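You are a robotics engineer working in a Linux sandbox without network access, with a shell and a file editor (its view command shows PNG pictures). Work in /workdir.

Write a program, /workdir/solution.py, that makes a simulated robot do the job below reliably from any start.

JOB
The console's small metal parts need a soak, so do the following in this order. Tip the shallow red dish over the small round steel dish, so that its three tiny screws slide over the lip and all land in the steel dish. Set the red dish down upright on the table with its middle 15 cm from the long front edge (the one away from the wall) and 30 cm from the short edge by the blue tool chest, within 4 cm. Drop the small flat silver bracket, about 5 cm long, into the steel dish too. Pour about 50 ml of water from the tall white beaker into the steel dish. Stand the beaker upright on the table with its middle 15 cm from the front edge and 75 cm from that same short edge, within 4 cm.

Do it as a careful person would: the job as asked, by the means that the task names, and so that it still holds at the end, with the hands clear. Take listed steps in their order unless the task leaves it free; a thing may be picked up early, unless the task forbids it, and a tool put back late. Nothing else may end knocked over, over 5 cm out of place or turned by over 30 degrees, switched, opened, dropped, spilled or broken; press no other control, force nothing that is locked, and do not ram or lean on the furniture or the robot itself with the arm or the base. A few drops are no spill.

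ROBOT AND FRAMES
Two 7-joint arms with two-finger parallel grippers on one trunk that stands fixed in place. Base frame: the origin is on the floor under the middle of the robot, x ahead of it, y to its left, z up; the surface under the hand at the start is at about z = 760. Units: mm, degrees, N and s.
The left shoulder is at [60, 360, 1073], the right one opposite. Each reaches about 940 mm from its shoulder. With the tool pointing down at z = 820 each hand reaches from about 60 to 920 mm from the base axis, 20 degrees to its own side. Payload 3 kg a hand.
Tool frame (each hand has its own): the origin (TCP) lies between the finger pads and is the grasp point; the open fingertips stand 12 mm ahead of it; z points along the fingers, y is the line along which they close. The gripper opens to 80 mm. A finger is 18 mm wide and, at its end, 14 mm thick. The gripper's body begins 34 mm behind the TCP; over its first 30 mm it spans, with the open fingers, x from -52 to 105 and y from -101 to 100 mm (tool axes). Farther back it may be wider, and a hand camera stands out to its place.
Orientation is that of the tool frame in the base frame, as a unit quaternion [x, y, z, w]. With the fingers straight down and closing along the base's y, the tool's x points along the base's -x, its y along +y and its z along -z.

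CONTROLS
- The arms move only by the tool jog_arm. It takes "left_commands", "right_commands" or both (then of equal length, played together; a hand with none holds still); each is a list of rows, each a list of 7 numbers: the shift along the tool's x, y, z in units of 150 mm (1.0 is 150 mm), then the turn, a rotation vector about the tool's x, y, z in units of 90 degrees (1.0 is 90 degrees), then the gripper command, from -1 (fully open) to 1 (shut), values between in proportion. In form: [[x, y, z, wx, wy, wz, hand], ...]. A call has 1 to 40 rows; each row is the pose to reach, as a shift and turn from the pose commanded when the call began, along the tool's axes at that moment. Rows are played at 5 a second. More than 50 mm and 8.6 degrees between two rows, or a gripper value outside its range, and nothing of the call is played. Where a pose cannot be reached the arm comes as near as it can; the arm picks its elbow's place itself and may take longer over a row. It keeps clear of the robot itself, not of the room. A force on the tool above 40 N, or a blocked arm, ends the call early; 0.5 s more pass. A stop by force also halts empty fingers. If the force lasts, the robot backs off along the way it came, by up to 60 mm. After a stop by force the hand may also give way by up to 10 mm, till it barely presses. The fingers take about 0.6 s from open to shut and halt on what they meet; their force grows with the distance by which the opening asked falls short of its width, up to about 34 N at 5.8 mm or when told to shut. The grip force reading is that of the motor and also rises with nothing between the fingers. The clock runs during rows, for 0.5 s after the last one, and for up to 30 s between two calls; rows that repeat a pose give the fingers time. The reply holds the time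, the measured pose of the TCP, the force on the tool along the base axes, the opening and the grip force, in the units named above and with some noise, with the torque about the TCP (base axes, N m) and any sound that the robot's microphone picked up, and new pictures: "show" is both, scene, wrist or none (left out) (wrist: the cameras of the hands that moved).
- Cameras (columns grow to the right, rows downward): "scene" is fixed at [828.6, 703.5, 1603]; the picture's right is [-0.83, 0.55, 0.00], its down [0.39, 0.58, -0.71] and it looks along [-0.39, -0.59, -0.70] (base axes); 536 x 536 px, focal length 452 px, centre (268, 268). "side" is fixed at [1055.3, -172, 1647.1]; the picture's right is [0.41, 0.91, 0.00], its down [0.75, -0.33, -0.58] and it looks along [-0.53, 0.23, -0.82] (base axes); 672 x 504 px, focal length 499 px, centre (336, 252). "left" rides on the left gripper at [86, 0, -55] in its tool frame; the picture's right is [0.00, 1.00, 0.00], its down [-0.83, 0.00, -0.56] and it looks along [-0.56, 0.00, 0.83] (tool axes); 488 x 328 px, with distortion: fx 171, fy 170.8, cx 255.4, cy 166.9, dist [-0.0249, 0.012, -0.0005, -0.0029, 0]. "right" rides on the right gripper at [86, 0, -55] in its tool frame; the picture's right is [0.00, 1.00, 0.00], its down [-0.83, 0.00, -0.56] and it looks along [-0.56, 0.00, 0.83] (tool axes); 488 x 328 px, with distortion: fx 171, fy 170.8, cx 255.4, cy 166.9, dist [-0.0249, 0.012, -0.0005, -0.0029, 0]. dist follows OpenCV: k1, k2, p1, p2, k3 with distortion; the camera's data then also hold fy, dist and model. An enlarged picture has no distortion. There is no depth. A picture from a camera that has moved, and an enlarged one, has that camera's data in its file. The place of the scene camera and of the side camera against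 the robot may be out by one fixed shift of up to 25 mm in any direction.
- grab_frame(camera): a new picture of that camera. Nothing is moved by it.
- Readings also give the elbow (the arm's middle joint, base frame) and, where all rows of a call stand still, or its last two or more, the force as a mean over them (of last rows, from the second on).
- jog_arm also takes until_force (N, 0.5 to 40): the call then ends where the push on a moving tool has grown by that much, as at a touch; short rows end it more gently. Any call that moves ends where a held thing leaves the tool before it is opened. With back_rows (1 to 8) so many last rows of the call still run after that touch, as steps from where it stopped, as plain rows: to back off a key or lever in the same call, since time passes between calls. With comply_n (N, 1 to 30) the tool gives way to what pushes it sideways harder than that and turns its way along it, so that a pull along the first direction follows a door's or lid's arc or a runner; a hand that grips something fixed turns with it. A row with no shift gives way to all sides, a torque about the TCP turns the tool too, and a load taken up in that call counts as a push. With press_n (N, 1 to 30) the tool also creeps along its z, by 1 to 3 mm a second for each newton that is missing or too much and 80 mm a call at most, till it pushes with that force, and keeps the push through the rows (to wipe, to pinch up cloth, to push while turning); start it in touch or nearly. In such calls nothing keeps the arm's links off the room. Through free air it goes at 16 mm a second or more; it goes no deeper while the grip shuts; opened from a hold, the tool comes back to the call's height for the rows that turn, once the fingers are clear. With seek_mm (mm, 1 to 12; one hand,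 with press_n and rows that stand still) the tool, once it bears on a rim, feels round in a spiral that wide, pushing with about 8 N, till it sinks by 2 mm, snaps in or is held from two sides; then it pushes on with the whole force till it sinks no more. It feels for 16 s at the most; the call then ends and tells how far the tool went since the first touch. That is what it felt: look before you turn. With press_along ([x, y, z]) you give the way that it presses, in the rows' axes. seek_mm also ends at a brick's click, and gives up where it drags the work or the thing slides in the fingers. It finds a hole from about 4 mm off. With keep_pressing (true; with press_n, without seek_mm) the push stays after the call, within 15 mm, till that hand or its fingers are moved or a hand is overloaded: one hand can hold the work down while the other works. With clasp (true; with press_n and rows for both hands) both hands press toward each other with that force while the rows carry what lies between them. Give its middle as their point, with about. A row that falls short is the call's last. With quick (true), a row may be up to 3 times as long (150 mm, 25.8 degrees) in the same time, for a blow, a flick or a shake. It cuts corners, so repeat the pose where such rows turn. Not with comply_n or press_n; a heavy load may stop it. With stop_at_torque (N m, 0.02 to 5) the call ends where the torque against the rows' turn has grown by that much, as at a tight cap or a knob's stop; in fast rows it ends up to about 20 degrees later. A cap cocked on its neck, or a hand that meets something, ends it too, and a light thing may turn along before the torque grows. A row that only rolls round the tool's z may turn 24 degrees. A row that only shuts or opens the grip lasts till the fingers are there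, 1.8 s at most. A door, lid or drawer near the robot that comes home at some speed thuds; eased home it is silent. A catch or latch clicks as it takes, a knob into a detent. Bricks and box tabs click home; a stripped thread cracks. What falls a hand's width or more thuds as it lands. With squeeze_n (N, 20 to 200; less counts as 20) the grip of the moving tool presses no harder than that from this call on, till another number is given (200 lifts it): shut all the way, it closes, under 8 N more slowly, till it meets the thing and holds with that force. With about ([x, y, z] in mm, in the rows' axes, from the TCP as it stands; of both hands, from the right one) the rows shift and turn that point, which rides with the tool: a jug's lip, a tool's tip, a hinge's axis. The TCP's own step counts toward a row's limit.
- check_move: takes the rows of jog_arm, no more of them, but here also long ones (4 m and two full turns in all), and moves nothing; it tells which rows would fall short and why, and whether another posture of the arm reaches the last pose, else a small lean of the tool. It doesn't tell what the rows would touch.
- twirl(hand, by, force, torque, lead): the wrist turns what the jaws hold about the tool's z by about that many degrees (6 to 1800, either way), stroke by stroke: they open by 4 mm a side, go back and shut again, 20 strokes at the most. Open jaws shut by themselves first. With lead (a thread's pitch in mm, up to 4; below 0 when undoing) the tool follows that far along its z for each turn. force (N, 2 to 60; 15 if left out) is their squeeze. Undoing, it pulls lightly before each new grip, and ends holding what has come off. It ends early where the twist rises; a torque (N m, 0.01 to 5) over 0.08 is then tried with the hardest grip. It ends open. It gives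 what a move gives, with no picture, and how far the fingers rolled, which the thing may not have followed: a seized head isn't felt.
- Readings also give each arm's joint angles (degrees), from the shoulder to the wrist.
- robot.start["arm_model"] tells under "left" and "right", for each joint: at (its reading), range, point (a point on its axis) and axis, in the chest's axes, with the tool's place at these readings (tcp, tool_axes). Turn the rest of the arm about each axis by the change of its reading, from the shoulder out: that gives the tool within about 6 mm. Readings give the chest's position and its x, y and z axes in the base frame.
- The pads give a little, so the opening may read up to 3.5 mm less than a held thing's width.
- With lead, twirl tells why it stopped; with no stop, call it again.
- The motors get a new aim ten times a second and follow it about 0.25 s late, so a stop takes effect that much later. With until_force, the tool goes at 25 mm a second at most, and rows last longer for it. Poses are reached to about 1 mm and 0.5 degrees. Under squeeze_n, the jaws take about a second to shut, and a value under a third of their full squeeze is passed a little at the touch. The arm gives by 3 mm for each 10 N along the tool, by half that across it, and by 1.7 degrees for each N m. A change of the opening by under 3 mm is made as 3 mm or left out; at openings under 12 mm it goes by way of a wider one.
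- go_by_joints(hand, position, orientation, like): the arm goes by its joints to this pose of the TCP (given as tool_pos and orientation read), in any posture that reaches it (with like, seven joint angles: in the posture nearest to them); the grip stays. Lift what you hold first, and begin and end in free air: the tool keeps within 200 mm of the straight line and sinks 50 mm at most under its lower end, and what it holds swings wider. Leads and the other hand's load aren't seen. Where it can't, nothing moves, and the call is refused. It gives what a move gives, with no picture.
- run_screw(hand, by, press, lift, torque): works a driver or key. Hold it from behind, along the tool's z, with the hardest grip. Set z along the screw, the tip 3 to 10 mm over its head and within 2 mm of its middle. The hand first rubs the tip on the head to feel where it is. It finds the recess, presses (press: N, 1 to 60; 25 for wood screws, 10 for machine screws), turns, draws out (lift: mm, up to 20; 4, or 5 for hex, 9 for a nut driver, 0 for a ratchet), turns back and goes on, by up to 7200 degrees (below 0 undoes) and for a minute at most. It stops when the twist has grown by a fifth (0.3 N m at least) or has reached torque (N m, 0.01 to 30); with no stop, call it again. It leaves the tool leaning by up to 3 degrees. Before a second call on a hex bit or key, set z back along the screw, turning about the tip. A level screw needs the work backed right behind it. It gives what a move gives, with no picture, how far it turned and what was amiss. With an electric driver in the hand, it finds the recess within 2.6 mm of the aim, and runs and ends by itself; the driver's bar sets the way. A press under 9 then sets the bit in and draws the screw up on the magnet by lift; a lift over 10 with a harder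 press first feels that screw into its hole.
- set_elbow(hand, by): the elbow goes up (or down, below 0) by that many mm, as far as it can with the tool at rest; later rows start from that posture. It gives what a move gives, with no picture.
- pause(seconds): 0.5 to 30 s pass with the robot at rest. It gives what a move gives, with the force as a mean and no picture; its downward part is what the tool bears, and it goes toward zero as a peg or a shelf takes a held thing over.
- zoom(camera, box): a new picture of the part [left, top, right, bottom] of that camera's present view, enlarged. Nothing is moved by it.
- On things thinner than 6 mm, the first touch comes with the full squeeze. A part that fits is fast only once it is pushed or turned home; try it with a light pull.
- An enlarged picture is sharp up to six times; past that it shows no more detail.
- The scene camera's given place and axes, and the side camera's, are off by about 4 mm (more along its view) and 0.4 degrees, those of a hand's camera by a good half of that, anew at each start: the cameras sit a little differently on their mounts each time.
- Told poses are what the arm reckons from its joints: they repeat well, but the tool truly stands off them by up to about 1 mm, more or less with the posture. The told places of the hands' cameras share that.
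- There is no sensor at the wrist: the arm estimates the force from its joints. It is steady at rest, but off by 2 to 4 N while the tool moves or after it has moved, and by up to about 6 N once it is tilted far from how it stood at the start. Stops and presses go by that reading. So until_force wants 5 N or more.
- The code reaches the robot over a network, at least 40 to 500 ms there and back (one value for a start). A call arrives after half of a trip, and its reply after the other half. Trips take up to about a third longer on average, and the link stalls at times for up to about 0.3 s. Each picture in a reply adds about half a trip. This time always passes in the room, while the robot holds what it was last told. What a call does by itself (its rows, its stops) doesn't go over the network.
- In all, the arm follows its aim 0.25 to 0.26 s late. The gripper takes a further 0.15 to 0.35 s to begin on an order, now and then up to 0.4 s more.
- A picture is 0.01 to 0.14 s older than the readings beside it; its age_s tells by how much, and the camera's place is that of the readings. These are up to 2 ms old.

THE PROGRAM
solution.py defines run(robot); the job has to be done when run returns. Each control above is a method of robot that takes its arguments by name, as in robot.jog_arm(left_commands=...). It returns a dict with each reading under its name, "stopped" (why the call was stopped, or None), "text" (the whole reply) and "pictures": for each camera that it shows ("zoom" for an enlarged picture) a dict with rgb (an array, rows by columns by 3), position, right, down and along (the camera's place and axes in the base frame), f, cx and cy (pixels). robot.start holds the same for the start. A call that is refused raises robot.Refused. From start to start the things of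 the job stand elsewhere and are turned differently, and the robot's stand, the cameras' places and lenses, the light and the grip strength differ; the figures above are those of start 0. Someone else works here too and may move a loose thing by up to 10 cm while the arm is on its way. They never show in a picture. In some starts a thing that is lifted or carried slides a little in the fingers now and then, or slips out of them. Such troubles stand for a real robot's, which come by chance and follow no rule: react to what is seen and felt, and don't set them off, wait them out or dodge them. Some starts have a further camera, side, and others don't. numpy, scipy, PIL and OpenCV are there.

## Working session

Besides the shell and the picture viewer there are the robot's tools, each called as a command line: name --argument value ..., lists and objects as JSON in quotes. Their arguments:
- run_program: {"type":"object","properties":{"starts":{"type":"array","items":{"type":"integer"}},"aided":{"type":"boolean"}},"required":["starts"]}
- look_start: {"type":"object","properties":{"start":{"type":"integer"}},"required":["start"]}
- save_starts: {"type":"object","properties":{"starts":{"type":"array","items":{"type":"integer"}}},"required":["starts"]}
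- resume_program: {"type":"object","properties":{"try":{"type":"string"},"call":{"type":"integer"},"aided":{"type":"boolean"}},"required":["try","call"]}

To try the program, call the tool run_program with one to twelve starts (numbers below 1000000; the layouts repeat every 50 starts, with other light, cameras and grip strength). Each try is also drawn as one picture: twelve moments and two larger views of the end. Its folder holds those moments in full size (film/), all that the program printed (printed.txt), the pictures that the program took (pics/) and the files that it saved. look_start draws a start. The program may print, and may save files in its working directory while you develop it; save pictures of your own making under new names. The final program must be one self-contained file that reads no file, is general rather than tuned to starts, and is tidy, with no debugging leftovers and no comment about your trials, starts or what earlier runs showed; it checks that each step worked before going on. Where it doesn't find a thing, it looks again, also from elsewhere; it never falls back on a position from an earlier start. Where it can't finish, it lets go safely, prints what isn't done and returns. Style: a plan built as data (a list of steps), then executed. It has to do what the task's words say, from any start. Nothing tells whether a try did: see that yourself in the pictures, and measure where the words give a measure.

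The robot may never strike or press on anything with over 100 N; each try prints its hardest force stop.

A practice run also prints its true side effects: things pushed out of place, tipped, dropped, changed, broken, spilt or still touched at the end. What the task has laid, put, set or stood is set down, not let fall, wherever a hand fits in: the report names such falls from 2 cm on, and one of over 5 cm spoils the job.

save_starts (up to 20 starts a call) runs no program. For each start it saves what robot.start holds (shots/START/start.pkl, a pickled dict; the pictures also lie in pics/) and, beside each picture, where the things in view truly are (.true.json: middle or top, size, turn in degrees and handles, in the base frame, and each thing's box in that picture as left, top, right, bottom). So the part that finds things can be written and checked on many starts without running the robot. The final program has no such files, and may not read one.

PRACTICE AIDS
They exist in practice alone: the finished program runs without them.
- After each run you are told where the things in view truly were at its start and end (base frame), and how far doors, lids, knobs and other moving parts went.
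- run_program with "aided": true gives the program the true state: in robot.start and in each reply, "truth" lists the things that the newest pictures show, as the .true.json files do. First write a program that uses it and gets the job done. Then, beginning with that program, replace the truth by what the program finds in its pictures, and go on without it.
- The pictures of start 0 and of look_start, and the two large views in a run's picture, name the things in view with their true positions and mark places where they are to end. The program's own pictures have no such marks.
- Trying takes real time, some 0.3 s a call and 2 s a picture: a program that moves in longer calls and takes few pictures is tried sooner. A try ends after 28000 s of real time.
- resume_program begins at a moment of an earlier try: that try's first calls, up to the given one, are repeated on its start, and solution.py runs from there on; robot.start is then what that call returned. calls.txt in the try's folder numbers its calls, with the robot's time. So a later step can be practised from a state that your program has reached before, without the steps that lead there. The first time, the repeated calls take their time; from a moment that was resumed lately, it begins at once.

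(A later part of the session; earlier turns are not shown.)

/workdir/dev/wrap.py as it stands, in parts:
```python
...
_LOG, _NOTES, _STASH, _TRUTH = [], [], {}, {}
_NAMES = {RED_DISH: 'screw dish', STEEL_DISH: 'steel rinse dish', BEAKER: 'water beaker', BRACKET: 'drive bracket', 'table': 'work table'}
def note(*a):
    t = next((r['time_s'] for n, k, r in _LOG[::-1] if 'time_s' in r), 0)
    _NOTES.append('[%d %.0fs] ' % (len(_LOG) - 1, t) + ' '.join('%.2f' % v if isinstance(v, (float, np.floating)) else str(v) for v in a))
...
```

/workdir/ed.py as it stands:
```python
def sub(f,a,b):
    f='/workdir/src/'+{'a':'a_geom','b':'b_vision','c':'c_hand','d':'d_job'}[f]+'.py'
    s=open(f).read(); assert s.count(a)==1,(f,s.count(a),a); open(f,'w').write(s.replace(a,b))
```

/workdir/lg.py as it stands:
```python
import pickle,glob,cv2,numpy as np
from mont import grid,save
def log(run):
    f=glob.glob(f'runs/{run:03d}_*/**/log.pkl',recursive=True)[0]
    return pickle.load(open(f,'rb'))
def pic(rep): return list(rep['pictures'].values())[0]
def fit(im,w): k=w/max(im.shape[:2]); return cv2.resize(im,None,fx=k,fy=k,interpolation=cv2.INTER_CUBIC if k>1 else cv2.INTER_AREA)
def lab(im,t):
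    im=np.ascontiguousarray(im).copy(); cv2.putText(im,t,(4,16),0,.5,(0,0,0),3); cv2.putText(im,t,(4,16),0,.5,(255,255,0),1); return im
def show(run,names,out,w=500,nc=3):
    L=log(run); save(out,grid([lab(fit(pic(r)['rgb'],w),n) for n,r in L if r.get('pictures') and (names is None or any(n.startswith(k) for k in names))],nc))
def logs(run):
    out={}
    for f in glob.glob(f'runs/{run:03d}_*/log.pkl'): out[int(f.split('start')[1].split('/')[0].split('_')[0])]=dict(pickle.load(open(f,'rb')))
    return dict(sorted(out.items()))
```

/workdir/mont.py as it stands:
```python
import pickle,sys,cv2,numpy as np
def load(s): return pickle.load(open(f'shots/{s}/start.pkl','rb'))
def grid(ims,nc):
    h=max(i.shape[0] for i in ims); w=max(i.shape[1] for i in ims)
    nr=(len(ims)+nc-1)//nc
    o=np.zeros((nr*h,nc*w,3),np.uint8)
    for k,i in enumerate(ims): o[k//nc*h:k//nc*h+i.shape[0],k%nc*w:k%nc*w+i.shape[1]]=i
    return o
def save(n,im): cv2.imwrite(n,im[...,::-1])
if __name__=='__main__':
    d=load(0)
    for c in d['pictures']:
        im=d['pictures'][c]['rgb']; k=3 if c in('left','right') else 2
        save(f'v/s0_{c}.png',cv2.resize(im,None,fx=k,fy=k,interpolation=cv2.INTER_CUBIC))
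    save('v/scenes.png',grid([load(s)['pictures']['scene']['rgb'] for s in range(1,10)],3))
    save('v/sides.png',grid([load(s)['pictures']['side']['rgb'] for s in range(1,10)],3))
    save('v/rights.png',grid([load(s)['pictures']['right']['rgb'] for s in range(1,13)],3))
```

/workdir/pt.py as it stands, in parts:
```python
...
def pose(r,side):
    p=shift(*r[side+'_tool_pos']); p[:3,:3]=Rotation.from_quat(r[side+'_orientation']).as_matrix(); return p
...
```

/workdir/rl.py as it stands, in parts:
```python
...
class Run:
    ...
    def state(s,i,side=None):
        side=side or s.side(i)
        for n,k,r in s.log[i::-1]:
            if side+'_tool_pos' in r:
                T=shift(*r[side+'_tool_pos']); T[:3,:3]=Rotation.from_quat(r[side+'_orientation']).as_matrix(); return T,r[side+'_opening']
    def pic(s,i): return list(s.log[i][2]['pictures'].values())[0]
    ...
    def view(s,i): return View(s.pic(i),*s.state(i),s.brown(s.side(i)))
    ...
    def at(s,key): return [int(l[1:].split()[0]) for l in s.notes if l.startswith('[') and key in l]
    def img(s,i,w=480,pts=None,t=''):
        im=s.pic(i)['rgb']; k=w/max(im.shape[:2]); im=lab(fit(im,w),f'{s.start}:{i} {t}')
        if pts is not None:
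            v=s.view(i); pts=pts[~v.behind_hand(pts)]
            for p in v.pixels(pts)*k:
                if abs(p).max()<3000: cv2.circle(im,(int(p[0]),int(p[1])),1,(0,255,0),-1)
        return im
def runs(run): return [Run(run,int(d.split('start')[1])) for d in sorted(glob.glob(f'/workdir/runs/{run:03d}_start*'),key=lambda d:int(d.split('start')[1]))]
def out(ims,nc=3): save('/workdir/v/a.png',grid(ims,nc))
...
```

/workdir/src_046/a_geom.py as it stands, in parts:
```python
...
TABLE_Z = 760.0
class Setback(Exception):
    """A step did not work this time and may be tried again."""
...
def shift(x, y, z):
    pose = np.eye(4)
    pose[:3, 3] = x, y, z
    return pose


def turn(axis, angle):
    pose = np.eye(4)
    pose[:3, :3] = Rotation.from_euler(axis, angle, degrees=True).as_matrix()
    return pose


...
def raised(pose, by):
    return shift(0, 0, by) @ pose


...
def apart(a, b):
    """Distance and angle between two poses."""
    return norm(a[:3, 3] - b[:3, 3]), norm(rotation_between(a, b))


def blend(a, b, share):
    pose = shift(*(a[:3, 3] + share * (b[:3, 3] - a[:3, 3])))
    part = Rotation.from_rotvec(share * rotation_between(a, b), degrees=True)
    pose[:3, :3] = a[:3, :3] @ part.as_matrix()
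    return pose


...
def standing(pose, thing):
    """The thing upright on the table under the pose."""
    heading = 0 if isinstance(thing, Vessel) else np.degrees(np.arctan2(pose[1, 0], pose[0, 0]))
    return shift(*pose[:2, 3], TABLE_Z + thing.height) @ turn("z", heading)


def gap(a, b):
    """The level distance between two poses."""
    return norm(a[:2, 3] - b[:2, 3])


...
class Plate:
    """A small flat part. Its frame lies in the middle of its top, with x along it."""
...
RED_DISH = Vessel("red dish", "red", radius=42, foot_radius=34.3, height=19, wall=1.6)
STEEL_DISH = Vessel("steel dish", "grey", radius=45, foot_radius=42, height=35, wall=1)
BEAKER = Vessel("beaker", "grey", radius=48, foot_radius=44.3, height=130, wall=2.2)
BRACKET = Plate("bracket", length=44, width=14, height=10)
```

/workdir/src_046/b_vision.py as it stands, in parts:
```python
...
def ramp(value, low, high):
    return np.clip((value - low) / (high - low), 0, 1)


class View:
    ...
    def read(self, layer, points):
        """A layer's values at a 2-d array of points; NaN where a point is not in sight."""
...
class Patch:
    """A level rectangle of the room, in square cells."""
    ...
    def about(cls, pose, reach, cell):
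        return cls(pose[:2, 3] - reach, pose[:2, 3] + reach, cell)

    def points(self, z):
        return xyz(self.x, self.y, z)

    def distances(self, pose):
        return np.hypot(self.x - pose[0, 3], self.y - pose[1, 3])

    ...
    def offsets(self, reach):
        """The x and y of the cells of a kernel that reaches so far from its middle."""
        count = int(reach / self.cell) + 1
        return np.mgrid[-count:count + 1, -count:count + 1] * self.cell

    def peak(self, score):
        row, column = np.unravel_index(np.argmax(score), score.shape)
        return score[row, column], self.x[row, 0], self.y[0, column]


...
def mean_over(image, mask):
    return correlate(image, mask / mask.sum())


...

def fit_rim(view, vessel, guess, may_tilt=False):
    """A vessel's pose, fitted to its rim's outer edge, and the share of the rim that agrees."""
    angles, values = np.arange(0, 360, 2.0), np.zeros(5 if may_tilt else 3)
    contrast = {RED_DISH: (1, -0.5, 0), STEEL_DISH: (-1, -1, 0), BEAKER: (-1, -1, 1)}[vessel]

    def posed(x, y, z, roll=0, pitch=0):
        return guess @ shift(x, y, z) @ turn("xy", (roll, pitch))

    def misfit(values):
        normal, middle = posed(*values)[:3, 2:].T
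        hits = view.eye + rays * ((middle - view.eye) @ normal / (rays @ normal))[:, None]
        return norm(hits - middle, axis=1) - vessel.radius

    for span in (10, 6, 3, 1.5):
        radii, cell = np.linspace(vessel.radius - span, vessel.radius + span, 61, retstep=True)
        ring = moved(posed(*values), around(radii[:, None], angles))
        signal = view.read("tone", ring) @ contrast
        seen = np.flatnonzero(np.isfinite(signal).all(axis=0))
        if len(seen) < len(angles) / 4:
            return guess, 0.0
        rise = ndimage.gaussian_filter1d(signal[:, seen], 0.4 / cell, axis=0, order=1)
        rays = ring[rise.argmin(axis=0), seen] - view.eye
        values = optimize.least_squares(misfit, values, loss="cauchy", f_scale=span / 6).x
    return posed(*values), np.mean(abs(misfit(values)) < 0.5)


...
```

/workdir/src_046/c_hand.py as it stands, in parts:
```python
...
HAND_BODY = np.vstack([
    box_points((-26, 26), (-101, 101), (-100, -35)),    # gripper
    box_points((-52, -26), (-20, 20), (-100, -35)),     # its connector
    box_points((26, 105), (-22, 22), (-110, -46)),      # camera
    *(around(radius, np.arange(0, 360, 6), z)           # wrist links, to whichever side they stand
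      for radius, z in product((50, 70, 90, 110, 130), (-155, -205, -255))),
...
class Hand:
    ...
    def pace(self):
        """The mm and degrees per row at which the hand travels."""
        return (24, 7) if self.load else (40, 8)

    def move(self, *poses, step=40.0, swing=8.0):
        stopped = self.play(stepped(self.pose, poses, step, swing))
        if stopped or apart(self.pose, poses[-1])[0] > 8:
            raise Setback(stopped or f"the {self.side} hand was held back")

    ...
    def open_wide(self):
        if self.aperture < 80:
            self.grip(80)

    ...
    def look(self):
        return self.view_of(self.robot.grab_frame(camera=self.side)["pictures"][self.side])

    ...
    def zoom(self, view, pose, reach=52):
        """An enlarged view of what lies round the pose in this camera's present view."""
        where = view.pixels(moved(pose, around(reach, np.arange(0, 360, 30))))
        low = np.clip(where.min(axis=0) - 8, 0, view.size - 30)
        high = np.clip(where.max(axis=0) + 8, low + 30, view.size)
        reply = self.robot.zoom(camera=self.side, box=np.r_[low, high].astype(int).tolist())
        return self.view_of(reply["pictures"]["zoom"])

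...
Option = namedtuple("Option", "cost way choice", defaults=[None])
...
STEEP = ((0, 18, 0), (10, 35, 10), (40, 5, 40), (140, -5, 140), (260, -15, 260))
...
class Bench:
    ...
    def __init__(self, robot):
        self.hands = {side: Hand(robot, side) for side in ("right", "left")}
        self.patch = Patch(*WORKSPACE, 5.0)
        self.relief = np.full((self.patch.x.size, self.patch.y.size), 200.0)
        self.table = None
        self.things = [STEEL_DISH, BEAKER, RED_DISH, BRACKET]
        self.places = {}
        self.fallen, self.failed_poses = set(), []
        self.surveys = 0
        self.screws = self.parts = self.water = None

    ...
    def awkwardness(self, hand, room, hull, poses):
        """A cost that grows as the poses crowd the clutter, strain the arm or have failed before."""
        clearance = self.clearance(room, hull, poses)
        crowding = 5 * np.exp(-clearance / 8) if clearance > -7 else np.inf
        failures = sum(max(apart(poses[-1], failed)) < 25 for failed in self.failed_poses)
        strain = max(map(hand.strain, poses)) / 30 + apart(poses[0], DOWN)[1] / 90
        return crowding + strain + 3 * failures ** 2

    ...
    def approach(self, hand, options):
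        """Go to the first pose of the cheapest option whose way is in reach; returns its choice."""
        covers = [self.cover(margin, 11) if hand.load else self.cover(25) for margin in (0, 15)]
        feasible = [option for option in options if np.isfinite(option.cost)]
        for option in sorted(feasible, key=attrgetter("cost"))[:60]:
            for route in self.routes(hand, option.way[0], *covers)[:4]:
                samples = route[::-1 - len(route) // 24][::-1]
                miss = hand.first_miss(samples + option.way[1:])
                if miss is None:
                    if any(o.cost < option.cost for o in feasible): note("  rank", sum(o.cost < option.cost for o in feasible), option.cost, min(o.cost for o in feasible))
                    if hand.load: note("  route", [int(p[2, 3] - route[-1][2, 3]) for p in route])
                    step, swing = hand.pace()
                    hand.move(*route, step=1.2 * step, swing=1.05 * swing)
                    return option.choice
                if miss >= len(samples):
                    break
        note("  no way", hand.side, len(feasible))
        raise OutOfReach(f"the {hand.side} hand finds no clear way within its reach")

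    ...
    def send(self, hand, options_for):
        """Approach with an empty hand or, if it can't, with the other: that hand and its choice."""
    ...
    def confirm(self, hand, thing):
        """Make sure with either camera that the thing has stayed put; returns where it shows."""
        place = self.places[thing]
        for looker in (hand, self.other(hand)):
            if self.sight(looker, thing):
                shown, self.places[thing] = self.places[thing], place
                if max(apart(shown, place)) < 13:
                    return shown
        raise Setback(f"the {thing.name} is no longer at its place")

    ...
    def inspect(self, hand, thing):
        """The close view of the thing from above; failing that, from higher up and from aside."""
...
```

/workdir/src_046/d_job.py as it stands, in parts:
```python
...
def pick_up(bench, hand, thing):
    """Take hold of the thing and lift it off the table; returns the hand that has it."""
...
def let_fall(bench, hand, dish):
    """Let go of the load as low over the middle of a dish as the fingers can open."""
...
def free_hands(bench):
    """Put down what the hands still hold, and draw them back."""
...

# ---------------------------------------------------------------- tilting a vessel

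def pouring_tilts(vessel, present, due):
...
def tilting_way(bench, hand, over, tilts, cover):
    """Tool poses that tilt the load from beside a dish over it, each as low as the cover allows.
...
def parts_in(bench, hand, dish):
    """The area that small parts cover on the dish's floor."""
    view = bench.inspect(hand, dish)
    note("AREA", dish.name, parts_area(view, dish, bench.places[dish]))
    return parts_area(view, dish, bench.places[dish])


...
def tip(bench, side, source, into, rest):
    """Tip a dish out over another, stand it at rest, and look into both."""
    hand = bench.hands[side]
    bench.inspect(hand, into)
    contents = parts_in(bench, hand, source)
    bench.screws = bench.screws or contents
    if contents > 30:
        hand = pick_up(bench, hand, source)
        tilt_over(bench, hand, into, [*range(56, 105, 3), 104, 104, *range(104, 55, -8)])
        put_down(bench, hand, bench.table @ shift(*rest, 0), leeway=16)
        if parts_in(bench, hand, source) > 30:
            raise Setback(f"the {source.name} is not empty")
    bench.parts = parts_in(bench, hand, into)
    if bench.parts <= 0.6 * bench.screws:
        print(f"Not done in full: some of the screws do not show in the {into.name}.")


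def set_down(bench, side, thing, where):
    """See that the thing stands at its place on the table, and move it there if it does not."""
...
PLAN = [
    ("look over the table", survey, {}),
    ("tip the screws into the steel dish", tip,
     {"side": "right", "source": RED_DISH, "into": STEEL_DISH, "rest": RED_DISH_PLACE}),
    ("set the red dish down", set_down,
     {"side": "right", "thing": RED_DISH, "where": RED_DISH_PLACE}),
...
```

run_program --starts '[112,113,114,115,116,117]' --aided true

```text
start 112: the program ran to its end; ended at 181 s after 136 calls; force stops 0; side effects: none; picture: runs/047_start112/film.png
truly, at the start (base frame, mm): screw dish middle [740.0, -140.0, 770.0], turned -90.0 degrees; steel rinse dish middle [418.0, 26.0, 778.0], turned -146.0 degrees; work table middle [780.0, 300.0, 383.0], turned -90.0 degrees; drive bracket middle [588.0, -18.0, 765.0], turned -53.0 degrees; water beaker middle [324.0, 399.0, 825.0], turned 174.0 degrees; alcohol bottle cap middle [574.0, 222.0, 924.0], turned -89.0 degrees; flux bottle nozzle cap middle [580.0, 284.0, 857.0], turned -90.0 degrees; isopropyl alcohol bottle middle [574.0, 222.0, 844.0], turned -89.0 degrees; flux bottle middle [580.0, 284.0, 803.0], turned -90.0 degrees; yellow jumper wire middle [768.0, 327.0, 835.0]; console front cover middle [630.0, 201.0, 785.0], turned -90.0 degrees; red jumper wire middle [772.0, 316.0, 829.0]; black jumper wire middle [774.0, 323.0, 830.0]; green jumper wire middle [766.0, 313.0, 822.0]; brown jumper wire middle [778.0, 327.0, 828.0]; blue jumper wire middle [779.0, 320.0, 825.0]
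truly, at the end (base frame, mm): screw dish middle [415.0, -270.0, 770.0], turned -92.0 degrees; steel rinse dish middle [418.0, 26.0, 778.0], turned -146.0 degrees; work table middle [780.0, 300.0, 383.0], turned -90.0 degrees; drive bracket middle [588.0, -18.0, 765.0], turned -53.0 degrees; water beaker middle [324.0, 399.0, 825.0], turned 174.0 degrees; alcohol bottle cap middle [574.0, 222.0, 924.0], turned -89.0 degrees; flux bottle nozzle cap middle [580.0, 284.0, 857.0], turned -90.0 degrees; flux bottle middle [580.0, 284.0, 803.0], turned -90.0 degrees; brass wool middle [670.0, -460.0, 782.0], slid to -0.0 (shut 0.0, open 12.0); isopropyl alcohol bottle middle [574.0, 222.0, 844.0], turned -89.0 degrees; near box latch middle [674.0, 441.0, 778.0], turned to -0.0 degrees (shut 0.0, open 90.0); brass wool tip cleaner middle [670.0, -460.0, 774.0], turned -90.0 degrees; soldering iron middle [707.0, -365.0, 800.0], turned 0.0 degrees; resistor bundle middle [657.0, 393.0, 765.0], turned -88.0 degrees
truly, parts that move: brass wool slides from 0 (shut) to 12 (open) mm: -0 at the start, -0 to -0 on the way, -0 at the end; cooling fan rotor turns from 0 (shut) to 360 (open) degrees: -0 at the start, -0 to -0 on the way, -0 at the end; near box latch turns from 0 (shut) to 90 (open) degrees: -0 at the start, -0 to -0 on the way, -0 at the end; resistor box lid turns from 0 (shut) to 105 (open) degrees: -0 at the start, -0 to -0 on the way, -0 at the end; far box latch turns from 0 (shut) to 90 (open) degrees: -0 at the start, -0 to -0 on the way, -0 at the end; soldering station power key slides from 0 (shut) to 2 (open) mm: -0 at the start, -0 to -0 on the way, -0 at the end; temperature dial turns from -120 (shut) to 120 (open) degrees: -120 at the start, -120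 to -120 on the way, -120 at the end

start 113: the program ran to its end; ended at 179 s after 136 calls; force stops 0; side effects: none; picture: runs/047_start113/film.png
truly, at the start (base frame, mm): screw dish middle [840.0, -240.0, 770.0], turned -90.0 degrees; steel rinse dish middle [502.0, -210.0, 778.0], turned 20.0 degrees; work table middle [880.0, 200.0, 383.0], turned -90.0 degrees; drive bracket middle [730.0, -78.0, 765.0], turned 94.0 degrees; water beaker middle [416.0, 429.0, 825.0], turned -128.0 degrees; alcohol bottle cap middle [674.0, 122.0, 924.0], turned -88.0 degrees; flux bottle nozzle cap middle [680.0, 184.0, 857.0], turned -90.0 degrees; isopropyl alcohol bottle middle [674.0, 122.0, 844.0], turned -88.0 degrees; flux bottle middle [680.0, 184.0, 803.0], turned -90.0 degrees; console front cover middle [730.0, 101.0, 785.0], turned -90.0 degrees; soldering iron lead middle [680.0, -356.0, 769.0]; cooling fan rotor middle [825.0, 63.0, 813.0], turned to -0.0 degrees (shut 0.0, open 360.0); soldering station power key middle [790.0, -322.0, 846.0], slid to -0.0 (shut 0.0, open 2.0)
truly, at the end (base frame, mm): screw dish middle [518.0, -373.0, 770.0], turned -59.0 degrees; steel rinse dish middle [561.0, -184.0, 778.0], turned 19.0 degrees; work table middle [880.0, 200.0, 383.0], turned -90.0 degrees; drive bracket middle [730.0, -78.0, 765.0], turned 94.0 degrees; water beaker middle [416.0, 429.0, 825.0], turned -128.0 degrees
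truly, parts that move: cooling fan rotor turns from 0 (shut) to 360 (open) degrees: -0 at the start, -0 to -0 on the way, -0 at the end; soldering station power key slides from 0 (shut) to 2 (open) mm: -0 at the start, -0 to -0 on the way, -0 at the end; near box latch turns from 0 (shut) to 90 (open) degrees: -0 at the start, -0 to -0 on the way, -0 at the end; resistor box lid turns from 0 (shut) to 105 (open) degrees: -0 at the start, -0 to -0 on the way, -0 at the end; far box latch turns from 0 (shut) to 90 (open) degrees: -0 at the start, -0 to -0 on the way, -0 at the end; temperature dial turns from -120 (shut) to 120 (open) degrees: -120 at the start, -120 to -120 on the way, -120 at the end; brass wool slides from 0 (shut) to 12 (open) mm: -0 at the start, -0 to -0 on the way, -0 at the end; fume extractor key slides from 0 (shut) to 2 (open) mm: -0 at the start, -0 to -0 on the way, -0 at the end

start 114: the program ran to its end; ended at 220 s after 132 calls; force stops 0; side effects: none; picture: runs/047_start114/film.png
truly, at the start (base frame, mm): screw dish middle [740.0, -140.0, 770.0], turned -90.0 degrees; steel rinse dish middle [523.0, -26.0, 778.0], turned -121.0 degrees; work table middle [780.0, 300.0, 383.0], turned -90.0 degrees; drive bracket middle [531.0, 80.0, 765.0], turned 139.0 degrees; water beaker middle [391.0, 465.0, 825.0], turned -119.0 degrees; alcohol bottle cap middle [574.0, 222.0, 924.0], turned -89.0 degrees; flux bottle nozzle cap middle [580.0, 284.0, 857.0], turned -90.0 degrees; isopropyl alcohol bottle middle [574.0, 222.0, 844.0], turned -89.0 degrees; flux bottle middle [580.0, 284.0, 803.0], turned -90.0 degrees; console front cover middle [630.0, 201.0, 785.0], turned -90.0 degrees; resistor bundle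 middle [657.0, 393.0, 765.0], turned -88.0 degrees; soldering station power key middle [690.0, -222.0, 846.0], slid to -0.0 (shut 0.0, open 2.0); yellow jumper wire middle [768.0, 327.0, 835.0]; red jumper wire middle [772.0, 316.0, 829.0]; green jumper wire middle [766.0, 313.0, 822.0]; black jumper wire middle [774.0, 323.0, 830.0]
truly, at the end (base frame, mm): screw dish middle [419.0, -270.0, 770.0], turned -97.0 degrees; steel rinse dish middle [523.0, -26.0, 778.0], turned -121.0 degrees; case screw middle [625.0, 3.0, 762.0], turned -55.0 degrees; case screw middle [592.0, -115.0, 762.0], turned -79.0 degrees; work table middle [780.0, 300.0, 383.0], turned -90.0 degrees; drive bracket middle [531.0, 80.0, 765.0], turned 139.0 degrees; water beaker middle [391.0, 465.0, 825.0], turned -119.0 degrees; alcohol bottle cap middle [574.0, 222.0, 924.0], turned -89.0 degrees; flux bottle nozzle cap middle [580.0, 284.0, 857.0], turned -90.0 degrees; flux bottle middle [580.0, 284.0, 803.0], turned -90.0 degrees; brass wool middle [670.0, -460.0, 782.0], slid to -0.0 (shut 0.0, open 12.0); isopropyl alcohol bottle middle [574.0, 222.0, 844.0], turned -89.0 degrees; near box latch middle [674.0, 441.0, 778.0], turned to -0.0 degrees (shut 0.0, open 90.0); brass wool tip cleaner middle [670.0, -460.0, 774.0], turned -90.0 degrees; soldering iron middle [707.0, -365.0, 800.0], turned 0.0 degrees; resistor bundle middle [657.0, 393.0, 765.0], turned -88.0 degrees
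truly, parts that move: soldering station power key slides from 0 (shut) to 2 (open) mm: -0 at the start, -0 to -0 on the way, -0 at the end; resistor box lid turns from 0 (shut) to 105 (open) degrees: -0 at the start, -0 to -0 on the way, -0 at the end; brass wool slides from 0 (shut) to 12 (open) mm: -0 at the start, -0 to -0 on the way, -0 at the end; cooling fan rotor turns from 0 (shut) to 360 (open) degrees: -0 at the start, -0 to -0 on the way, -0 at the end; near box latch turns from 0 (shut) to 90 (open) degrees: -0 at the start, -0 to -0 on the way, -0 at the end; temperature dial turns from -120 (shut) to 120 (open) degrees: -120 at the start, -120 to -120 on the way, -120 at the end; fume extractor key slides from 0 (shut) to 2 (open) mm: -0 at the start, -0 to -0 on the way, -0 at the end

start 115: the program ran to its end; ended at 173 s after 136 calls; force stops 0; side effects: none; picture: runs/047_start115/film.png
truly, at the start (base frame, mm): screw dish middle [740.0, -190.0, 770.0], turned -90.0 degrees; steel rinse dish middle [389.0, -155.0, 778.0], turned -24.0 degrees; work table middle [780.0, 250.0, 383.0], turned -90.0 degrees; drive bracket middle [531.0, -27.0, 765.0], turned 64.0 degrees; water beaker middle [425.0, 194.0, 825.0], turned -163.0 degrees; alcohol bottle cap middle [574.0, 172.0, 924.0], turned -88.0 degrees; temperature dial middle [732.0, -324.0, 853.0], turned to -120.0 degrees (shut -120.0, open 120.0); soldering station power key middle [690.0, -272.0, 846.0], slid to -0.0 (shut 0.0, open 2.0); soldering iron middle [707.0, -415.0, 800.0], turned 0.0 degrees; isopropyl alcohol bottle middle [574.0, 172.0, 844.0], turned -88.0 degrees; brass wool middle [670.0, -510.0, 782.0], slid to -0.0 (shut 0.0, open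 12.0); soldering iron lead middle [580.0, -306.0, 769.0]; flux bottle nozzle cap middle [580.0, 234.0, 857.0], turned -90.0 degrees; brass wool tip cleaner middle [670.0, -510.0, 774.0], turned -90.0 degrees; soldering station middle [720.0, -300.0, 802.0], turned -90.0 degrees
truly, at the end (base frame, mm): screw dish middle [415.0, -321.0, 770.0], turned -139.0 degrees; steel rinse dish middle [389.0, -155.0, 778.0], turned -24.0 degrees; work table middle [780.0, 250.0, 383.0], turned -90.0 degrees; drive bracket middle [531.0, -27.0, 765.0], turned 64.0 degrees; water beaker middle [425.0, 194.0, 825.0], turned -163.0 degrees; alcohol bottle cap middle [574.0, 172.0, 924.0], turned -88.0 degrees; flux bottle nozzle cap middle [580.0, 234.0, 857.0], turned -90.0 degrees; brass wool middle [670.0, -510.0, 782.0], slid to -0.0 (shut 0.0, open 12.0); soldering iron middle [707.0, -415.0, 800.0], turned 0.0 degrees; soldering iron lead middle [580.0, -306.0, 769.0]; brass wool tip cleaner middle [670.0, -510.0, 774.0], turned -90.0 degrees; temperature dial middle [732.0, -324.0, 853.0], turned to -120.0 degrees (shut -120.0, open 120.0); soldering station power key middle [690.0, -272.0, 846.0], slid to -0.0 (shut 0.0, open 2.0); flux bottle middle [580.0, 234.0, 803.0], turned -90.0 degrees; resistor bundle middle [656.0, 343.0, 765.0], turned -88.0 degrees
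truly, parts that move: temperature dial turns from -120 (shut) to 120 (open) degrees: -120 at the start, -120 to -120 on the way, -120 at the end; soldering station power key slides from 0 (shut) to 2 (open) mm: -0 at the start, -0 to -0 on the way, -0 at the end; brass wool slides from 0 (shut) to 12 (open) mm: -0 at the start, -0 to -0 on the way, -0 at the end; cooling fan rotor turns from 0 (shut) to 360 (open) degrees: -0 at the start, -0 to -0 on the way, -0 at the end; resistor box lid turns from 0 (shut) to 105 (open) degrees: -0 at the start, -0 to -0 on the way, -0 at the end; fume extractor key slides from 0 (shut) to 2 (open) mm: -0 at the start, -0 to -0 on the way, -0 at the end

start 116: the program ran to its end; ended at 192 s after 132 calls; force stops 0; side effects: none; picture: runs/047_start116/film.png
truly, at the start (base frame, mm): screw dish middle [790.0, -140.0, 770.0], turned -90.0 degrees; steel rinse dish middle [581.0, -50.0, 778.0], turned 3.0 degrees; work table middle [830.0, 300.0, 383.0], turned -90.0 degrees; drive bracket middle [664.0, 18.0, 765.0], turned -66.0 degrees; water beaker middle [444.0, 395.0, 825.0], turned 168.0 degrees; alcohol bottle cap middle [624.0, 222.0, 924.0], turned -89.0 degrees; soldering station power key middle [740.0, -222.0, 846.0], slid to -0.0 (shut 0.0, open 2.0); temperature dial middle [782.0, -274.0, 853.0], turned to -120.0 degrees (shut -120.0, open 120.0); soldering iron lead middle [630.0, -256.0, 769.0]; flux bottle nozzle cap middle [630.0, 284.0, 857.0], turned -90.0 degrees; soldering station middle [770.0, -250.0, 802.0], turned -90.0 degrees; soldering iron middle [757.0, -365.0, 800.0], turned 0.0 degrees; isopropyl alcohol bottle middle [624.0, 222.0, 844.0], turned -89.0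 degrees; practice board middle [705.0, -95.0, 770.0], turned -90.0 degrees; soldering iron stand middle [750.0, -365.0, 783.0], turned -90.0 degrees; flux bottle middle [630.0, 284.0, 803.0], turned -90.0 degrees
truly, at the end (base frame, mm): screw dish middle [470.0, -274.0, 770.0], turned -90.0 degrees; steel rinse dish middle [581.0, -50.0, 778.0], turned 3.0 degrees; case screw middle [658.0, -109.0, 762.0], turned 166.0 degrees; case screw middle [658.0, -73.0, 762.0], turned 119.0 degrees; case screw middle [660.0, -88.0, 762.0], turned 120.0 degrees; work table middle [830.0, 300.0, 383.0], turned -90.0 degrees; drive bracket middle [664.0, 18.0, 765.0], turned -66.0 degrees; water beaker middle [444.0, 395.0, 825.0], turned 168.0 degrees; alcohol bottle cap middle [624.0, 222.0, 924.0], turned -89.0 degrees; flux bottle nozzle cap middle [630.0, 284.0, 857.0], turned -90.0 degrees; flux bottle middle [630.0, 284.0, 803.0], turned -90.0 degrees; isopropyl alcohol bottle middle [624.0, 222.0, 844.0], turned -89.0 degrees; brass wool middle [720.0, -460.0, 782.0], slid to -0.0 (shut 0.0, open 12.0)
truly, parts that move: soldering station power key slides from 0 (shut) to 2 (open) mm: -0 at the start, -0 to -0 on the way, -0 at the end; temperature dial turns from -120 (shut) to 120 (open) degrees: -120 at the start, -120 to -120 on the way, -120 at the end; cooling fan rotor turns from 0 (shut) to 360 (open) degrees: -0 at the start, -0 to -0 on the way, -0 at the end; resistor box lid turns from 0 (shut) to 105 (open) degrees: -0 at the start, -0 to -0 on the way, -0 at the end; brass wool slides from 0 (shut) to 12 (open) mm: -0 at the start, -0 to -0 on the way, -0 at the end; fume extractor key slides from 0 (shut) to 2 (open) mm: -0 at the start, -0 to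 -0 on the way, -0 at the end

start 117: the program ran to its end; ended at 214 s after 132 calls; force stops 0; side effects: none; picture: runs/047_start117/film.png
truly, at the start (base frame, mm): screw dish middle [790.0, -140.0, 770.0], turned -90.0 degrees; steel rinse dish middle [578.0, -64.0, 778.0], turned 29.0 degrees; work table middle [830.0, 300.0, 383.0], turned -90.0 degrees; drive bracket middle [653.0, 35.0, 765.0], turned 70.0 degrees; water beaker middle [495.0, 271.0, 825.0], turned 42.0 degrees; alcohol bottle cap middle [624.0, 222.0, 924.0], turned -89.0 degrees; flux bottle nozzle cap middle [630.0, 284.0, 857.0], turned -90.0 degrees; isopropyl alcohol bottle middle [624.0, 222.0, 844.0], turned -89.0 degrees; flux bottle middle [630.0, 284.0, 803.0], turned -90.0 degrees; yellow jumper wire middle [818.0, 327.0, 835.0]; console front cover middle [680.0, 201.0, 785.0], turned -90.0 degrees; red jumper wire middle [822.0, 316.0, 829.0]; black jumper wire middle [824.0, 323.0, 830.0]; green jumper wire middle [816.0, 313.0, 822.0]; brown jumper wire middle [828.0, 327.0, 828.0]; blue jumper wire middle [829.0, 320.0, 825.0]
truly, at the end (base frame, mm): screw dish middle [466.0, -271.0, 770.0], turned -91.0 degrees; steel rinse dish middle [578.0, -64.0, 778.0], turned 29.0 degrees; case screw middle [753.0, -137.0, 762.0], turned 180.0 degrees; case screw middle [704.0, -122.0, 781.0], turned -6.0 degrees; work table middle [830.0, 300.0, 383.0], turned -90.0 degrees; drive bracket middle [653.0, 35.0, 765.0], turned 70.0 degrees; water beaker middle [495.0, 271.0, 825.0], turned 42.0 degrees; alcohol bottle cap middle [624.0, 222.0, 924.0], turned -89.0 degrees; flux bottle nozzle cap middle [630.0, 284.0, 857.0], turned -90.0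 degrees; flux bottle middle [630.0, 284.0, 803.0], turned -90.0 degrees; isopropyl alcohol bottle middle [624.0, 222.0, 844.0], turned -89.0 degrees; brass wool middle [720.0, -460.0, 782.0], slid to -0.0 (shut 0.0, open 12.0)
truly, parts that move: cooling fan rotor turns from 0 (shut) to 360 (open) degrees: -0 at the start, -0 to -0 on the way, -0 at the end; resistor box lid turns from 0 (shut) to 105 (open) degrees: -0 at the start, -0 to -0 on the way, -0 at the end; soldering station power key slides from 0 (shut) to 2 (open) mm: -0 at the start, -0 to -0 on the way, -0 at the end; temperature dial turns from -120 (shut) to 120 (open) degrees: -120 at the start, -120 to -120 on the way, -120 at the end; brass wool slides from 0 (shut) to 12 (open) mm: -0 at the start, -0 to -0 on the way, -0 at the end; fume extractor key slides from 0 (shut) to 2 (open) mm: -0 at the start, -0 to -0 on the way, -0 at the end
```

```bash
cd /workdir && python - <<'E'
from rl import *
ims=[]
for r in runs(47):
    for l in r.notes:
        if 'LOOK' in l or 'SETB' in l: print(r.start,l.replace('.0','')[:130])
    best=max(r.at('LOOK'),key=lambda i:sum(t['name']=='case screw' for t in r.log[i][2]['truth']))
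    ims.append(r.img(best,440,t=str(r.pic(best)['rgb'].shape)))
out(ims,3)
r=Run(47,113); last=None
for i,(n,k,q) in enumerate(r.log):
    for t in q.get('truth') or []:
        if t['name']=='steel rinse dish' and t['centre']!=last: print(i,n,t['centre'],r.state(i,'right')[0][:3,3]); last=t['centre']
        elif t['name']=='steel rinse dish' and 95<i<112: print(' ',i,end='')
print([l[:40] for l in r.notes[-16:-4]])
E
```

```text
112 [117 163s] LOOK [ 739.8 -139.8] 879.35 [[615, -97, 762]]
112 [121 166s] LOOK [659.4 -98.3] 869.35 [[574, -93, 762], [615, -97, 762], [609, -41, 762]]
112 [125 168s] LOOK [579.  -56.8] 8562 [[574, -93, 762], [615, -97, 762], [609, -41, 762]]
112 [129 170s] LOOK [498.6 -15.3] 855.93 [[574, -93, 762], [615, -97, 762], [609, -41, 762]]
112 [133 172s] LOOK [418.2  26.2] 855.93 [[574, -93, 762], [615, -97, 762]]
113 [117 161s] LOOK [ 840.1 -239.6] 878.49 [[660, -352, 762], [728, -258, 762], [705, -253, 762]]
113 [121 163s] LOOK [ 755.7 -232. ] 8792 [[660, -352, 762], [728, -258, 762], [705, -253, 762]]
113 [125 165s] LOOK [ 671.4 -224.4] 856.17 [[660, -352, 762], [728, -258, 762], [705, -253, 762]]
113 [129 167s] LOOK [ 587.  -216.8] 855.93 [[728, -258, 762], [705, -253, 762]]
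113 [133 169s] LOOK [ 502.7 -209.2] 855.78 [[660, -352, 762], [728, -258, 762], [705, -253, 762]]
114 [117 197s] LOOK [ 740.2 -140.1] 876.46 [[656, -172, 762], [592, -115, 762]]
114 [121 201s] LOOK [ 668.1 -102.1] 869.47 [[656, -172, 762], [592, -115, 762]]
114 [125 205s] LOOK [596. -64.] 856.14 [[625, 3, 762], [656, -172, 762], [592, -115, 762]]
114 [129 209s] LOOK [523.8 -26. ] 8562 [[625, 3, 762], [656, -172, 762], [592, -115, 762]]
115 [117 156s] LOOK [ 738.8 -189.8] 873.96 [[609, -191, 762], [617, -216, 762], [614, -202, 762]]
115 [121 158s] LOOK [ 651.2 -181. ] 874.11 [[609, -191, 762], [617, -216, 762], [614, -202, 762]]
115 [125 160s] LOOK [ 563.7 -172.3] 856.26 [[609, -191, 762], [617, -216, 762], [614, -202, 762]]
115 [129 162s] LOOK [ 476.1 -163.5] 856.11 [[609, -191, 762], [614, -202, 762]]
115 [133 165s] LOOK [ 388.6 -154.8] 8562 [[609, -191, 762], [614, -202, 762]]
116 [117 175s] LOOK [ 790.5 -139.5] 8796 [[658, -109, 762], [658, -73, 762], [660, -88, 762]]
116 [121 177s] LOOK [ 720.9 -109.6] 879.29 [[658, -109, 762], [658, -73, 762], [660, -88, 762]]
116 [125 180s] LOOK [651.3 -79.6] 856.17 [[658, -109, 762], [658, -73, 762], [660, -88, 762]]
116 [129 182s] LOOK [581.8 -49.6] 855.96 [[658, -109, 762], [658, -73, 762], [660, -88, 762]]
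117 [117 194s] LOOK [ 788.5 -140.7] 879.27 [[753, -137, 762], [704, -122, 781], [777, -186, 762]]
117 [121 197s] LOOK [ 718.  -115.3] 879.23 [[753, -137, 762], [704, -122, 781], [777, -186, 762]]
117 [125 200s] LOOK [647.6 -89.8] 855.93 [[753, -137, 762], [704, -122, 781], [777, -186, 762]]
117 [129 204s] LOOK [577.1 -64.3] 855.99 [[753, -137, 762], [704, -122, 781], [777, -186, 762]]
0 start [502.0, -210.0, 778.0] [ 434.5 -273.9 1106. ]
  96  97  98  99  100  101  102  103  104  105  106  107  108  109  110  111131 jog_arm [561.0, -184.0, 778.0] [ 502.5 -274.   855. ]
['[100 126s] shut 3.10 [ 830.5 -201.2  778', '[102 127s] seat 0.50  err [-0.3 -0.3  1.', '[103 127s]   route [-35, -27, -21, -20, ', '[105 140s] SOUND heard: thud, thud, thud', '[107 142s]   route [15, 15, 23, 23, 23, ', '[109 149s] seat 1.50  err [ 0.5 -0.2  1.', '[110 151s] STOP stopped in row 4 (right ', '[110 151s] down 2.33 [-1.3, -1.4, 1.7]', '[117 161s] LOOK [ 840.1 -239.6] 878.49 [', '[121 163s] LOOK [ 755.7 -232. ] 879.02 [', '[125 165s] LOOK [ 671.4 -224.4] 856.17 [', '[129 167s] LOOK [ 587.  -216.8] 855.93 [']
```

View /workdir/v/a.png

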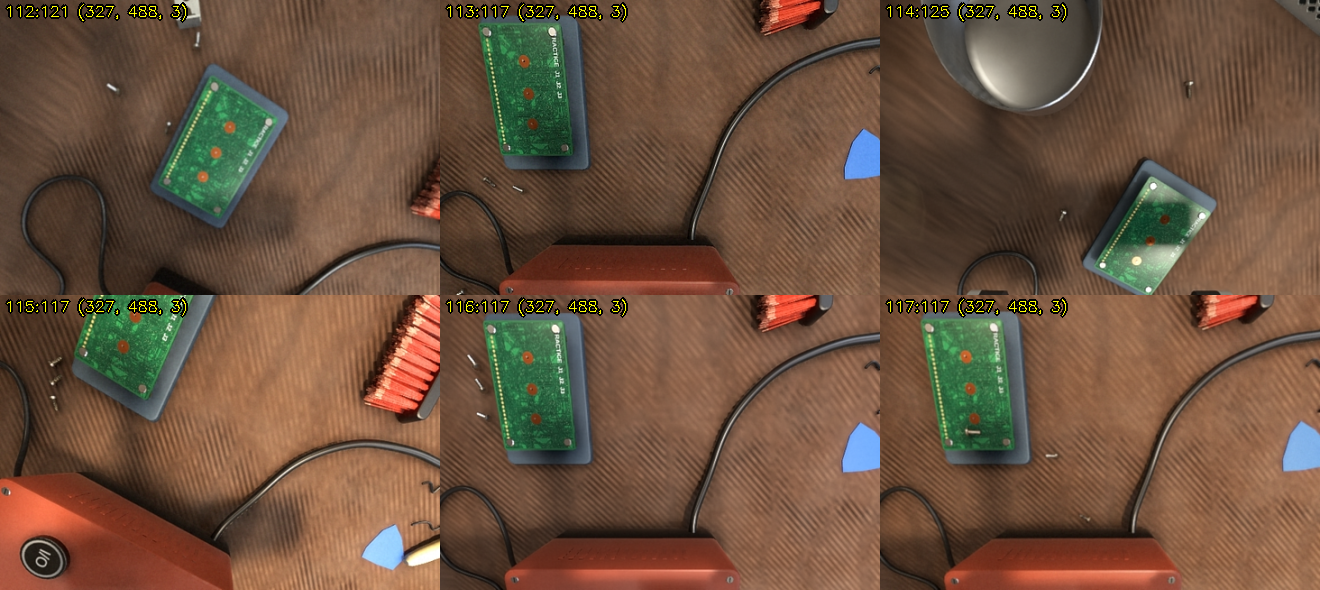

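```bash
cd /workdir && cat > t23.py <<'E'
from rl import *
def speckmap(view,patch,v):
    tone=view.read('tone',patch.points(TABLE_Z+2))
    t0=np.nan_to_num(tone)
    n=int(15/patch.cell)|1
    ground=ndimage.median_filter(t0,(n,n,1))
    redder,yellower,lighter=(t0-ground).transpose(2,0,1)
    radius=np.hypot(*patch.offsets(13))
    if v==0: odd=np.maximum(-redder-yellower,0)*3+abs(lighter)
    if v==1: odd=np.maximum(-redder-yellower,0)*4
    if v==2: odd=np.maximum(-redder,0)*8
    if v==3: odd=np.maximum(-redder,0)*6+np.maximum(lighter,0)
    bare=(abs(ground[...,0])<0.12)&(abs(ground[...,1])<0.12)&(ground[...,2]>-0.9)
    return (mean_over(odd,radius<4)-2*mean_over(odd,abs(radius-9)<2))*ndimage.minimum_filter(bare,int(7/patch.cell))
R=runs(47)
for v in range(4):
  T,F=[],[]
  for r in R:
    best={}
    for i in r.at('LOOK'):
        l=next(l for l in r.notes if l.startswith('[%d '%i) and 'LOOK' in l)
        c=shift(*map(float,re.search(r'LOOK \[(.*?)\]',l)[1].split()),0)
        patch=Patch.about(c,110,1.0); m=speckmap(r.view(i),patch,v)*(patch.distances(c)<95)
        for t in r.log[i][2]['truth']:
            if t['name']=='case screw':
                d=patch.distances(shift(*t['centre'])); k=tuple(t['centre'])
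                best[k]=max(best.get(k,0),(m*(d<5)).max()); m=m*(d>10)
        s,x,y=patch.peak(m); F.append((round(float(s),2),r.start,i,int(x),int(y)))
    T+=[round(float(b),2) for b in best.values()]
  print(v,T); print('  ',sorted(F)[::-1][:7])
E
python t23.py
```

```text
0 [0.49, 0.85, 0.57, 0.0, 0.4, 0.35, 0.62, 0.6, 0.38, 0.47, 0.39, 0.38, 0.86, 0.74, 0.66, 0.51, 0.0, 0.49]
   [(0.88, 116, 125, 660, 11), (0.57, 113, 129, 651, -284), (0.56, 115, 117, 785, -172), (0.55, 114, 117, 786, -128), (0.54, 117, 117, 833, -132), (0.54, 113, 117, 885, -231), (0.49, 116, 117, 836, -123)]
1 [0.54, 0.75, 0.57, 0.0, 0.43, 0.44, 0.46, 0.47, 0.32, 0.58, 0.42, 0.36, 0.88, 0.79, 0.73, 0.57, 0.0, 0.51]
   [(0.78, 116, 125, 660, 11), (0.63, 115, 117, 814, -134), (0.6, 115, 125, 607, -247), (0.6, 113, 117, 916, -184), (0.59, 117, 117, 862, -88), (0.58, 113, 129, 653, -283), (0.57, 114, 117, 787, -129)]
2 [0.67, 0.78, 0.68, 0.0, 0.52, 0.56, 0.64, 0.66, 0.47, 0.68, 0.58, 0.53, 0.93, 0.87, 0.79, 0.65, 0.0, 0.62]
   [(1.01, 116, 125, 660, 11), (0.73, 115, 117, 788, -166), (0.67, 114, 117, 815, -86), (0.67, 113, 117, 881, -245), (0.66, 117, 117, 833, -134), (0.64, 112, 117, 784, -127), (0.63, 116, 117, 836, -125)]
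3 [0.72, 0.88, 0.69, 0.0, 0.41, 0.48, 0.77, 0.75, 0.41, 0.61, 0.46, 0.59, 0.87, 0.79, 0.7, 0.62, 0.0, 0.53]
   [(1.14, 116, 125, 660, 11), (0.63, 115, 117, 788, -166), (0.62, 117, 117, 817, -190), (0.55, 114, 117, 787, -127), (0.55, 112, 117, 788, -116), (0.54, 116, 117, 836, -124), (0.54, 113, 117, 889, -222)]
```

```bash
cd /workdir && python - <<'E'
s=open('t23.py').read()
a=s.index('def speckmap'); b=s.index('R=runs')
s=s[:a]+'''def speckmap(view,patch,v):
    tone=view.read('tone',patch.points(TABLE_Z+2))
    redder,yellower,lighter=ndimage.gaussian_filter(tone,(1,1,0)).transpose(2,0,1)
    th=(0.06,0.075,0.09,0.105)[v]
    odd=~((abs(redder)<th)&(lighter>-0.9))
    blobs,_=ndimage.label(odd)
    area=np.bincount(blobs.ravel())[blobs]*patch.cell**2
    radius=np.hypot(*patch.offsets(6))
    return mean_over(-redder*odd*(area<130),radius<5)*10
'''+s[b:]
open('t23.py','w').write(s)
E
python t23.py
```

```text
0 [0.54, 0.89, 0.66, 0.0, 0.5, 0.5, 0.78, 0.77, 0.4, 0.69, 0.53, 0.4, 0.85, 0.67, 0.68, 0.61, 0.0, 0.48]
   [(0.43, 114, 121, 721, -120), (0.39, 115, 129, 528, -184), (0.38, 115, 121, 706, -186), (0.3, 114, 117, 801, -153), (0.23, 112, 121, 606, -31), (0.22, 114, 125, 602, -93), (0.21, 115, 125, 491, -233)]
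1 [0.47, 0.84, 0.63, 0.0, 0.45, 0.41, 0.74, 0.72, 0.31, 0.63, 0.52, 1.08, 0.82, 0.63, 0.62, 0.54, 0.0, 0.44]
   [(0.26, 117, 121, 625, -98), (0.25, 115, 129, 482, -208), (0.22, 112, 121, 565, -87), (0.17, 115, 117, 801, -200), (0.12, 114, 125, 624, 13), (0.1, 113, 125, 737, -262), (0.1, 112, 125, 564, -91)]
2 [0.38, 0.78, 0.57, 0.0, 0.35, 0.33, 0.74, 0.67, 0.21, 0.51, 0.41, 0.97, 0.74, 0.58, 0.57, 0.52, 0.0, 0.4]
   [(0.27, 116, 121, 628, -87), (0.26, 115, 129, 462, -202), (0.22, 112, 121, 565, -87), (0.12, 115, 117, 794, -207), (0.11, 114, 125, 624, 13), (0.1, 113, 125, 737, -262), (0.08, 112, 125, 564, -92)]
3 [0.3, 0.72, 0.52, 0.0, 0.29, 0.26, 0.59, 0.57, 0.17, 0.46, 0.34, 0.88, 0.68, 0.56, 0.54, 0.49, 0.0, 0.33]
   [(0.17, 112, 121, 565, -87), (0.11, 114, 125, 624, 13), (0.08, 113, 125, 737, -262), (0.04, 116, 121, 649, -102), (0.04, 115, 121, 605, -207), (0.04, 112, 125, 564, -92), (0.03, 115, 129, 461, -204)]
```

```bash
cd /workdir && python - <<'E'
from ed import *
sub('a','''BRACKET = Plate("bracket", length=44, width=14, height=10)
''','''BRACKET = Plate("bracket", length=44, width=14, height=10)
SCREW = Plate("screw", length=8, width=8, height=5)    # taken to be alike from all sides
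''')
sub('b','''def fit_rim(view''','''def spot_screw(view, patch, allowed):
    """Where a small grey speck lies by itself on the table: score and pose."""
    tone = ndimage.gaussian_filter(view.read("tone", patch.points(TABLE_Z + 2)), (1, 1, 0))
    redder, _, lighter = tone.transpose(2, 0, 1)
    specks, _ = ndimage.label(~((abs(redder) < 0.1) & (lighter > -0.9)))
    small = np.bincount(specks.ravel())[specks] * patch.cell ** 2 < 130
    greyness = mean_over(-10 * redder * small, np.hypot(*patch.offsets(5)) < 5)
    best, x, y = patch.peak(greyness * allowed)
    return best, shift(x, y, TABLE_Z + SCREW.height)


def fit_rim(view''')
sub('c','''        self.fallen, self.failed_poses = set(), []
''','''        self.fallen, self.failed_poses, self.trail = set(), [], []
''')
sub('c','''                    step, swing = hand.pace()
''','''                    self.trail += [pose @ hand.seat for pose in route if hand.load]
                    step, swing = hand.pace()
''')
sub('c','''        place = self.places[thing]
        for looker in''','''        place = self.places[thing]
        if thing is SCREW:    # the fingers hide it
            return place
        for looker in''')
s=open('src/c_hand.py').read().rstrip('\n')+'''

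    def find_screw(self, hand, place):
        """Look for a loose screw on the table round a place; returns whether there is one."""
        self.places[SCREW] = place = standing(place, SCREW)
        hand, _ = self.send(hand, partial(self.lookouts, SCREW, 170, STEEP))
        hand.open_wide()
        view, patch = hand.zoom(hand.look(), place, reach=100), Patch.about(place, 105, 1.0)
        allowed = self.allowed(SCREW, patch) & (patch.distances(place) < 90)
        score, self.places[SCREW] = spot_screw(view, patch, allowed)
        note("SCREW", score, place[:2, 3], self.places[SCREW][:2, 3], [t["centre"] for t in _LOG[-1][2].get("truth") or [] if t["name"] == "case screw" and t["centre"][2] not in (765, 766, 767)])
        return score > 0.15
'''
open('src/c_hand.py','w').write(s)
sub('d','''# ---------------------------------------------------------------- tilting a vessel
''','''def gather_screws(bench, hand, dish):
    """Put screws that lie where a dish was carried back into it; returns whether none is left."""
    stops, cleared = [], 0
    for place in bench.trail:
        if all(gap(place, stop) > 70 for stop in stops):
            stops.append(place)
    for stop in stops:
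        for _ in range(5):
            try:
                if not bench.find_screw(hand, stop):
                    cleared += 1
                    break
                let_fall(bench, pick_up(bench, hand, SCREW), dish)
            except Setback:
                note("SETBACK gather", __import__("sys").exc_info()[1])
                free_hands(bench)
    bench.places.pop(SCREW, None)
    return cleared == len(stops)


# ---------------------------------------------------------------- tilting a vessel
''')
sub('d','''        if parts_in(bench, hand, source) > 30:
            raise Setback(f"the {source.name} is not empty")
    bench.parts = parts_in(bench, hand, into)
    if bench.parts <= 0.6 * bench.screws:
''','''    bench.parts = parts_in(bench, hand, into)
    none_astray = bench.parts > 0.8 * bench.screws or gather_screws(bench, hand, source)
    if parts_in(bench, hand, source) > 30:
        raise Setback(f"there are screws in the {source.name}")
    if bench.parts < 0.6 * bench.screws or not none_astray:
''')
E
cat > dev/x8.py <<'E'
def _spill(bench,h,at):
    cover,room,options=bench.cover(10),bench.room(),[]
    for heading in range(-180,180,15):
        way=tilting_way(bench,h,at@turn('z',heading),np.linspace(0,104,10),cover)
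        options.append(Option(np.mean([(p@h.seat)[2,3] for p in way])/4+apart(h.pose,way[0])[1]/4+bench.awkwardness(h,room,HAND_BODY,way)+30*ramp(min(map(h.wrist_bend,way)),36,10)**2,way,heading))
    heading=bench.approach(h,options)
    way=tilting_way(bench,h,at@turn('z',heading),np.linspace(0,104,22),cover)
    way=[raised(p,10*min(k/8,1)) for k,p in enumerate(way)]
    h.move(*way,way[-1],way[-1],*way[::-1],step=25); bench.trail.append(at)
_tilt_over=tilt_over; _once=[1]
def tilt_over(bench,h,into,tilts):
    if _once:
        _once.pop()
        _spill(bench,h,blend(standing(h.pose@h.seat,RED_DISH),bench.places[STEEL_DISH],(0.03,0.5,0.62)[int(bench.places[STEEL_DISH][0,3]/10)%3]))
    _tilt_over(bench,h,into,tilts)
def _end(bench):
    bench.inspect(bench.hands['right'],STEEL_DISH); note('END',[t['centre'] for t in _LOG[-1][2]['truth'] if t['name'] in('case screw','steel rinse dish')])
PLAN[2:7]=[('end',_end,{})]
E
sed -i "s/^_NAMES = {/_NAMES = {SCREW: 'case screw', /" dev/wrap.py; ./mk.sh dev/x8.py
```

```text
(no output)
```

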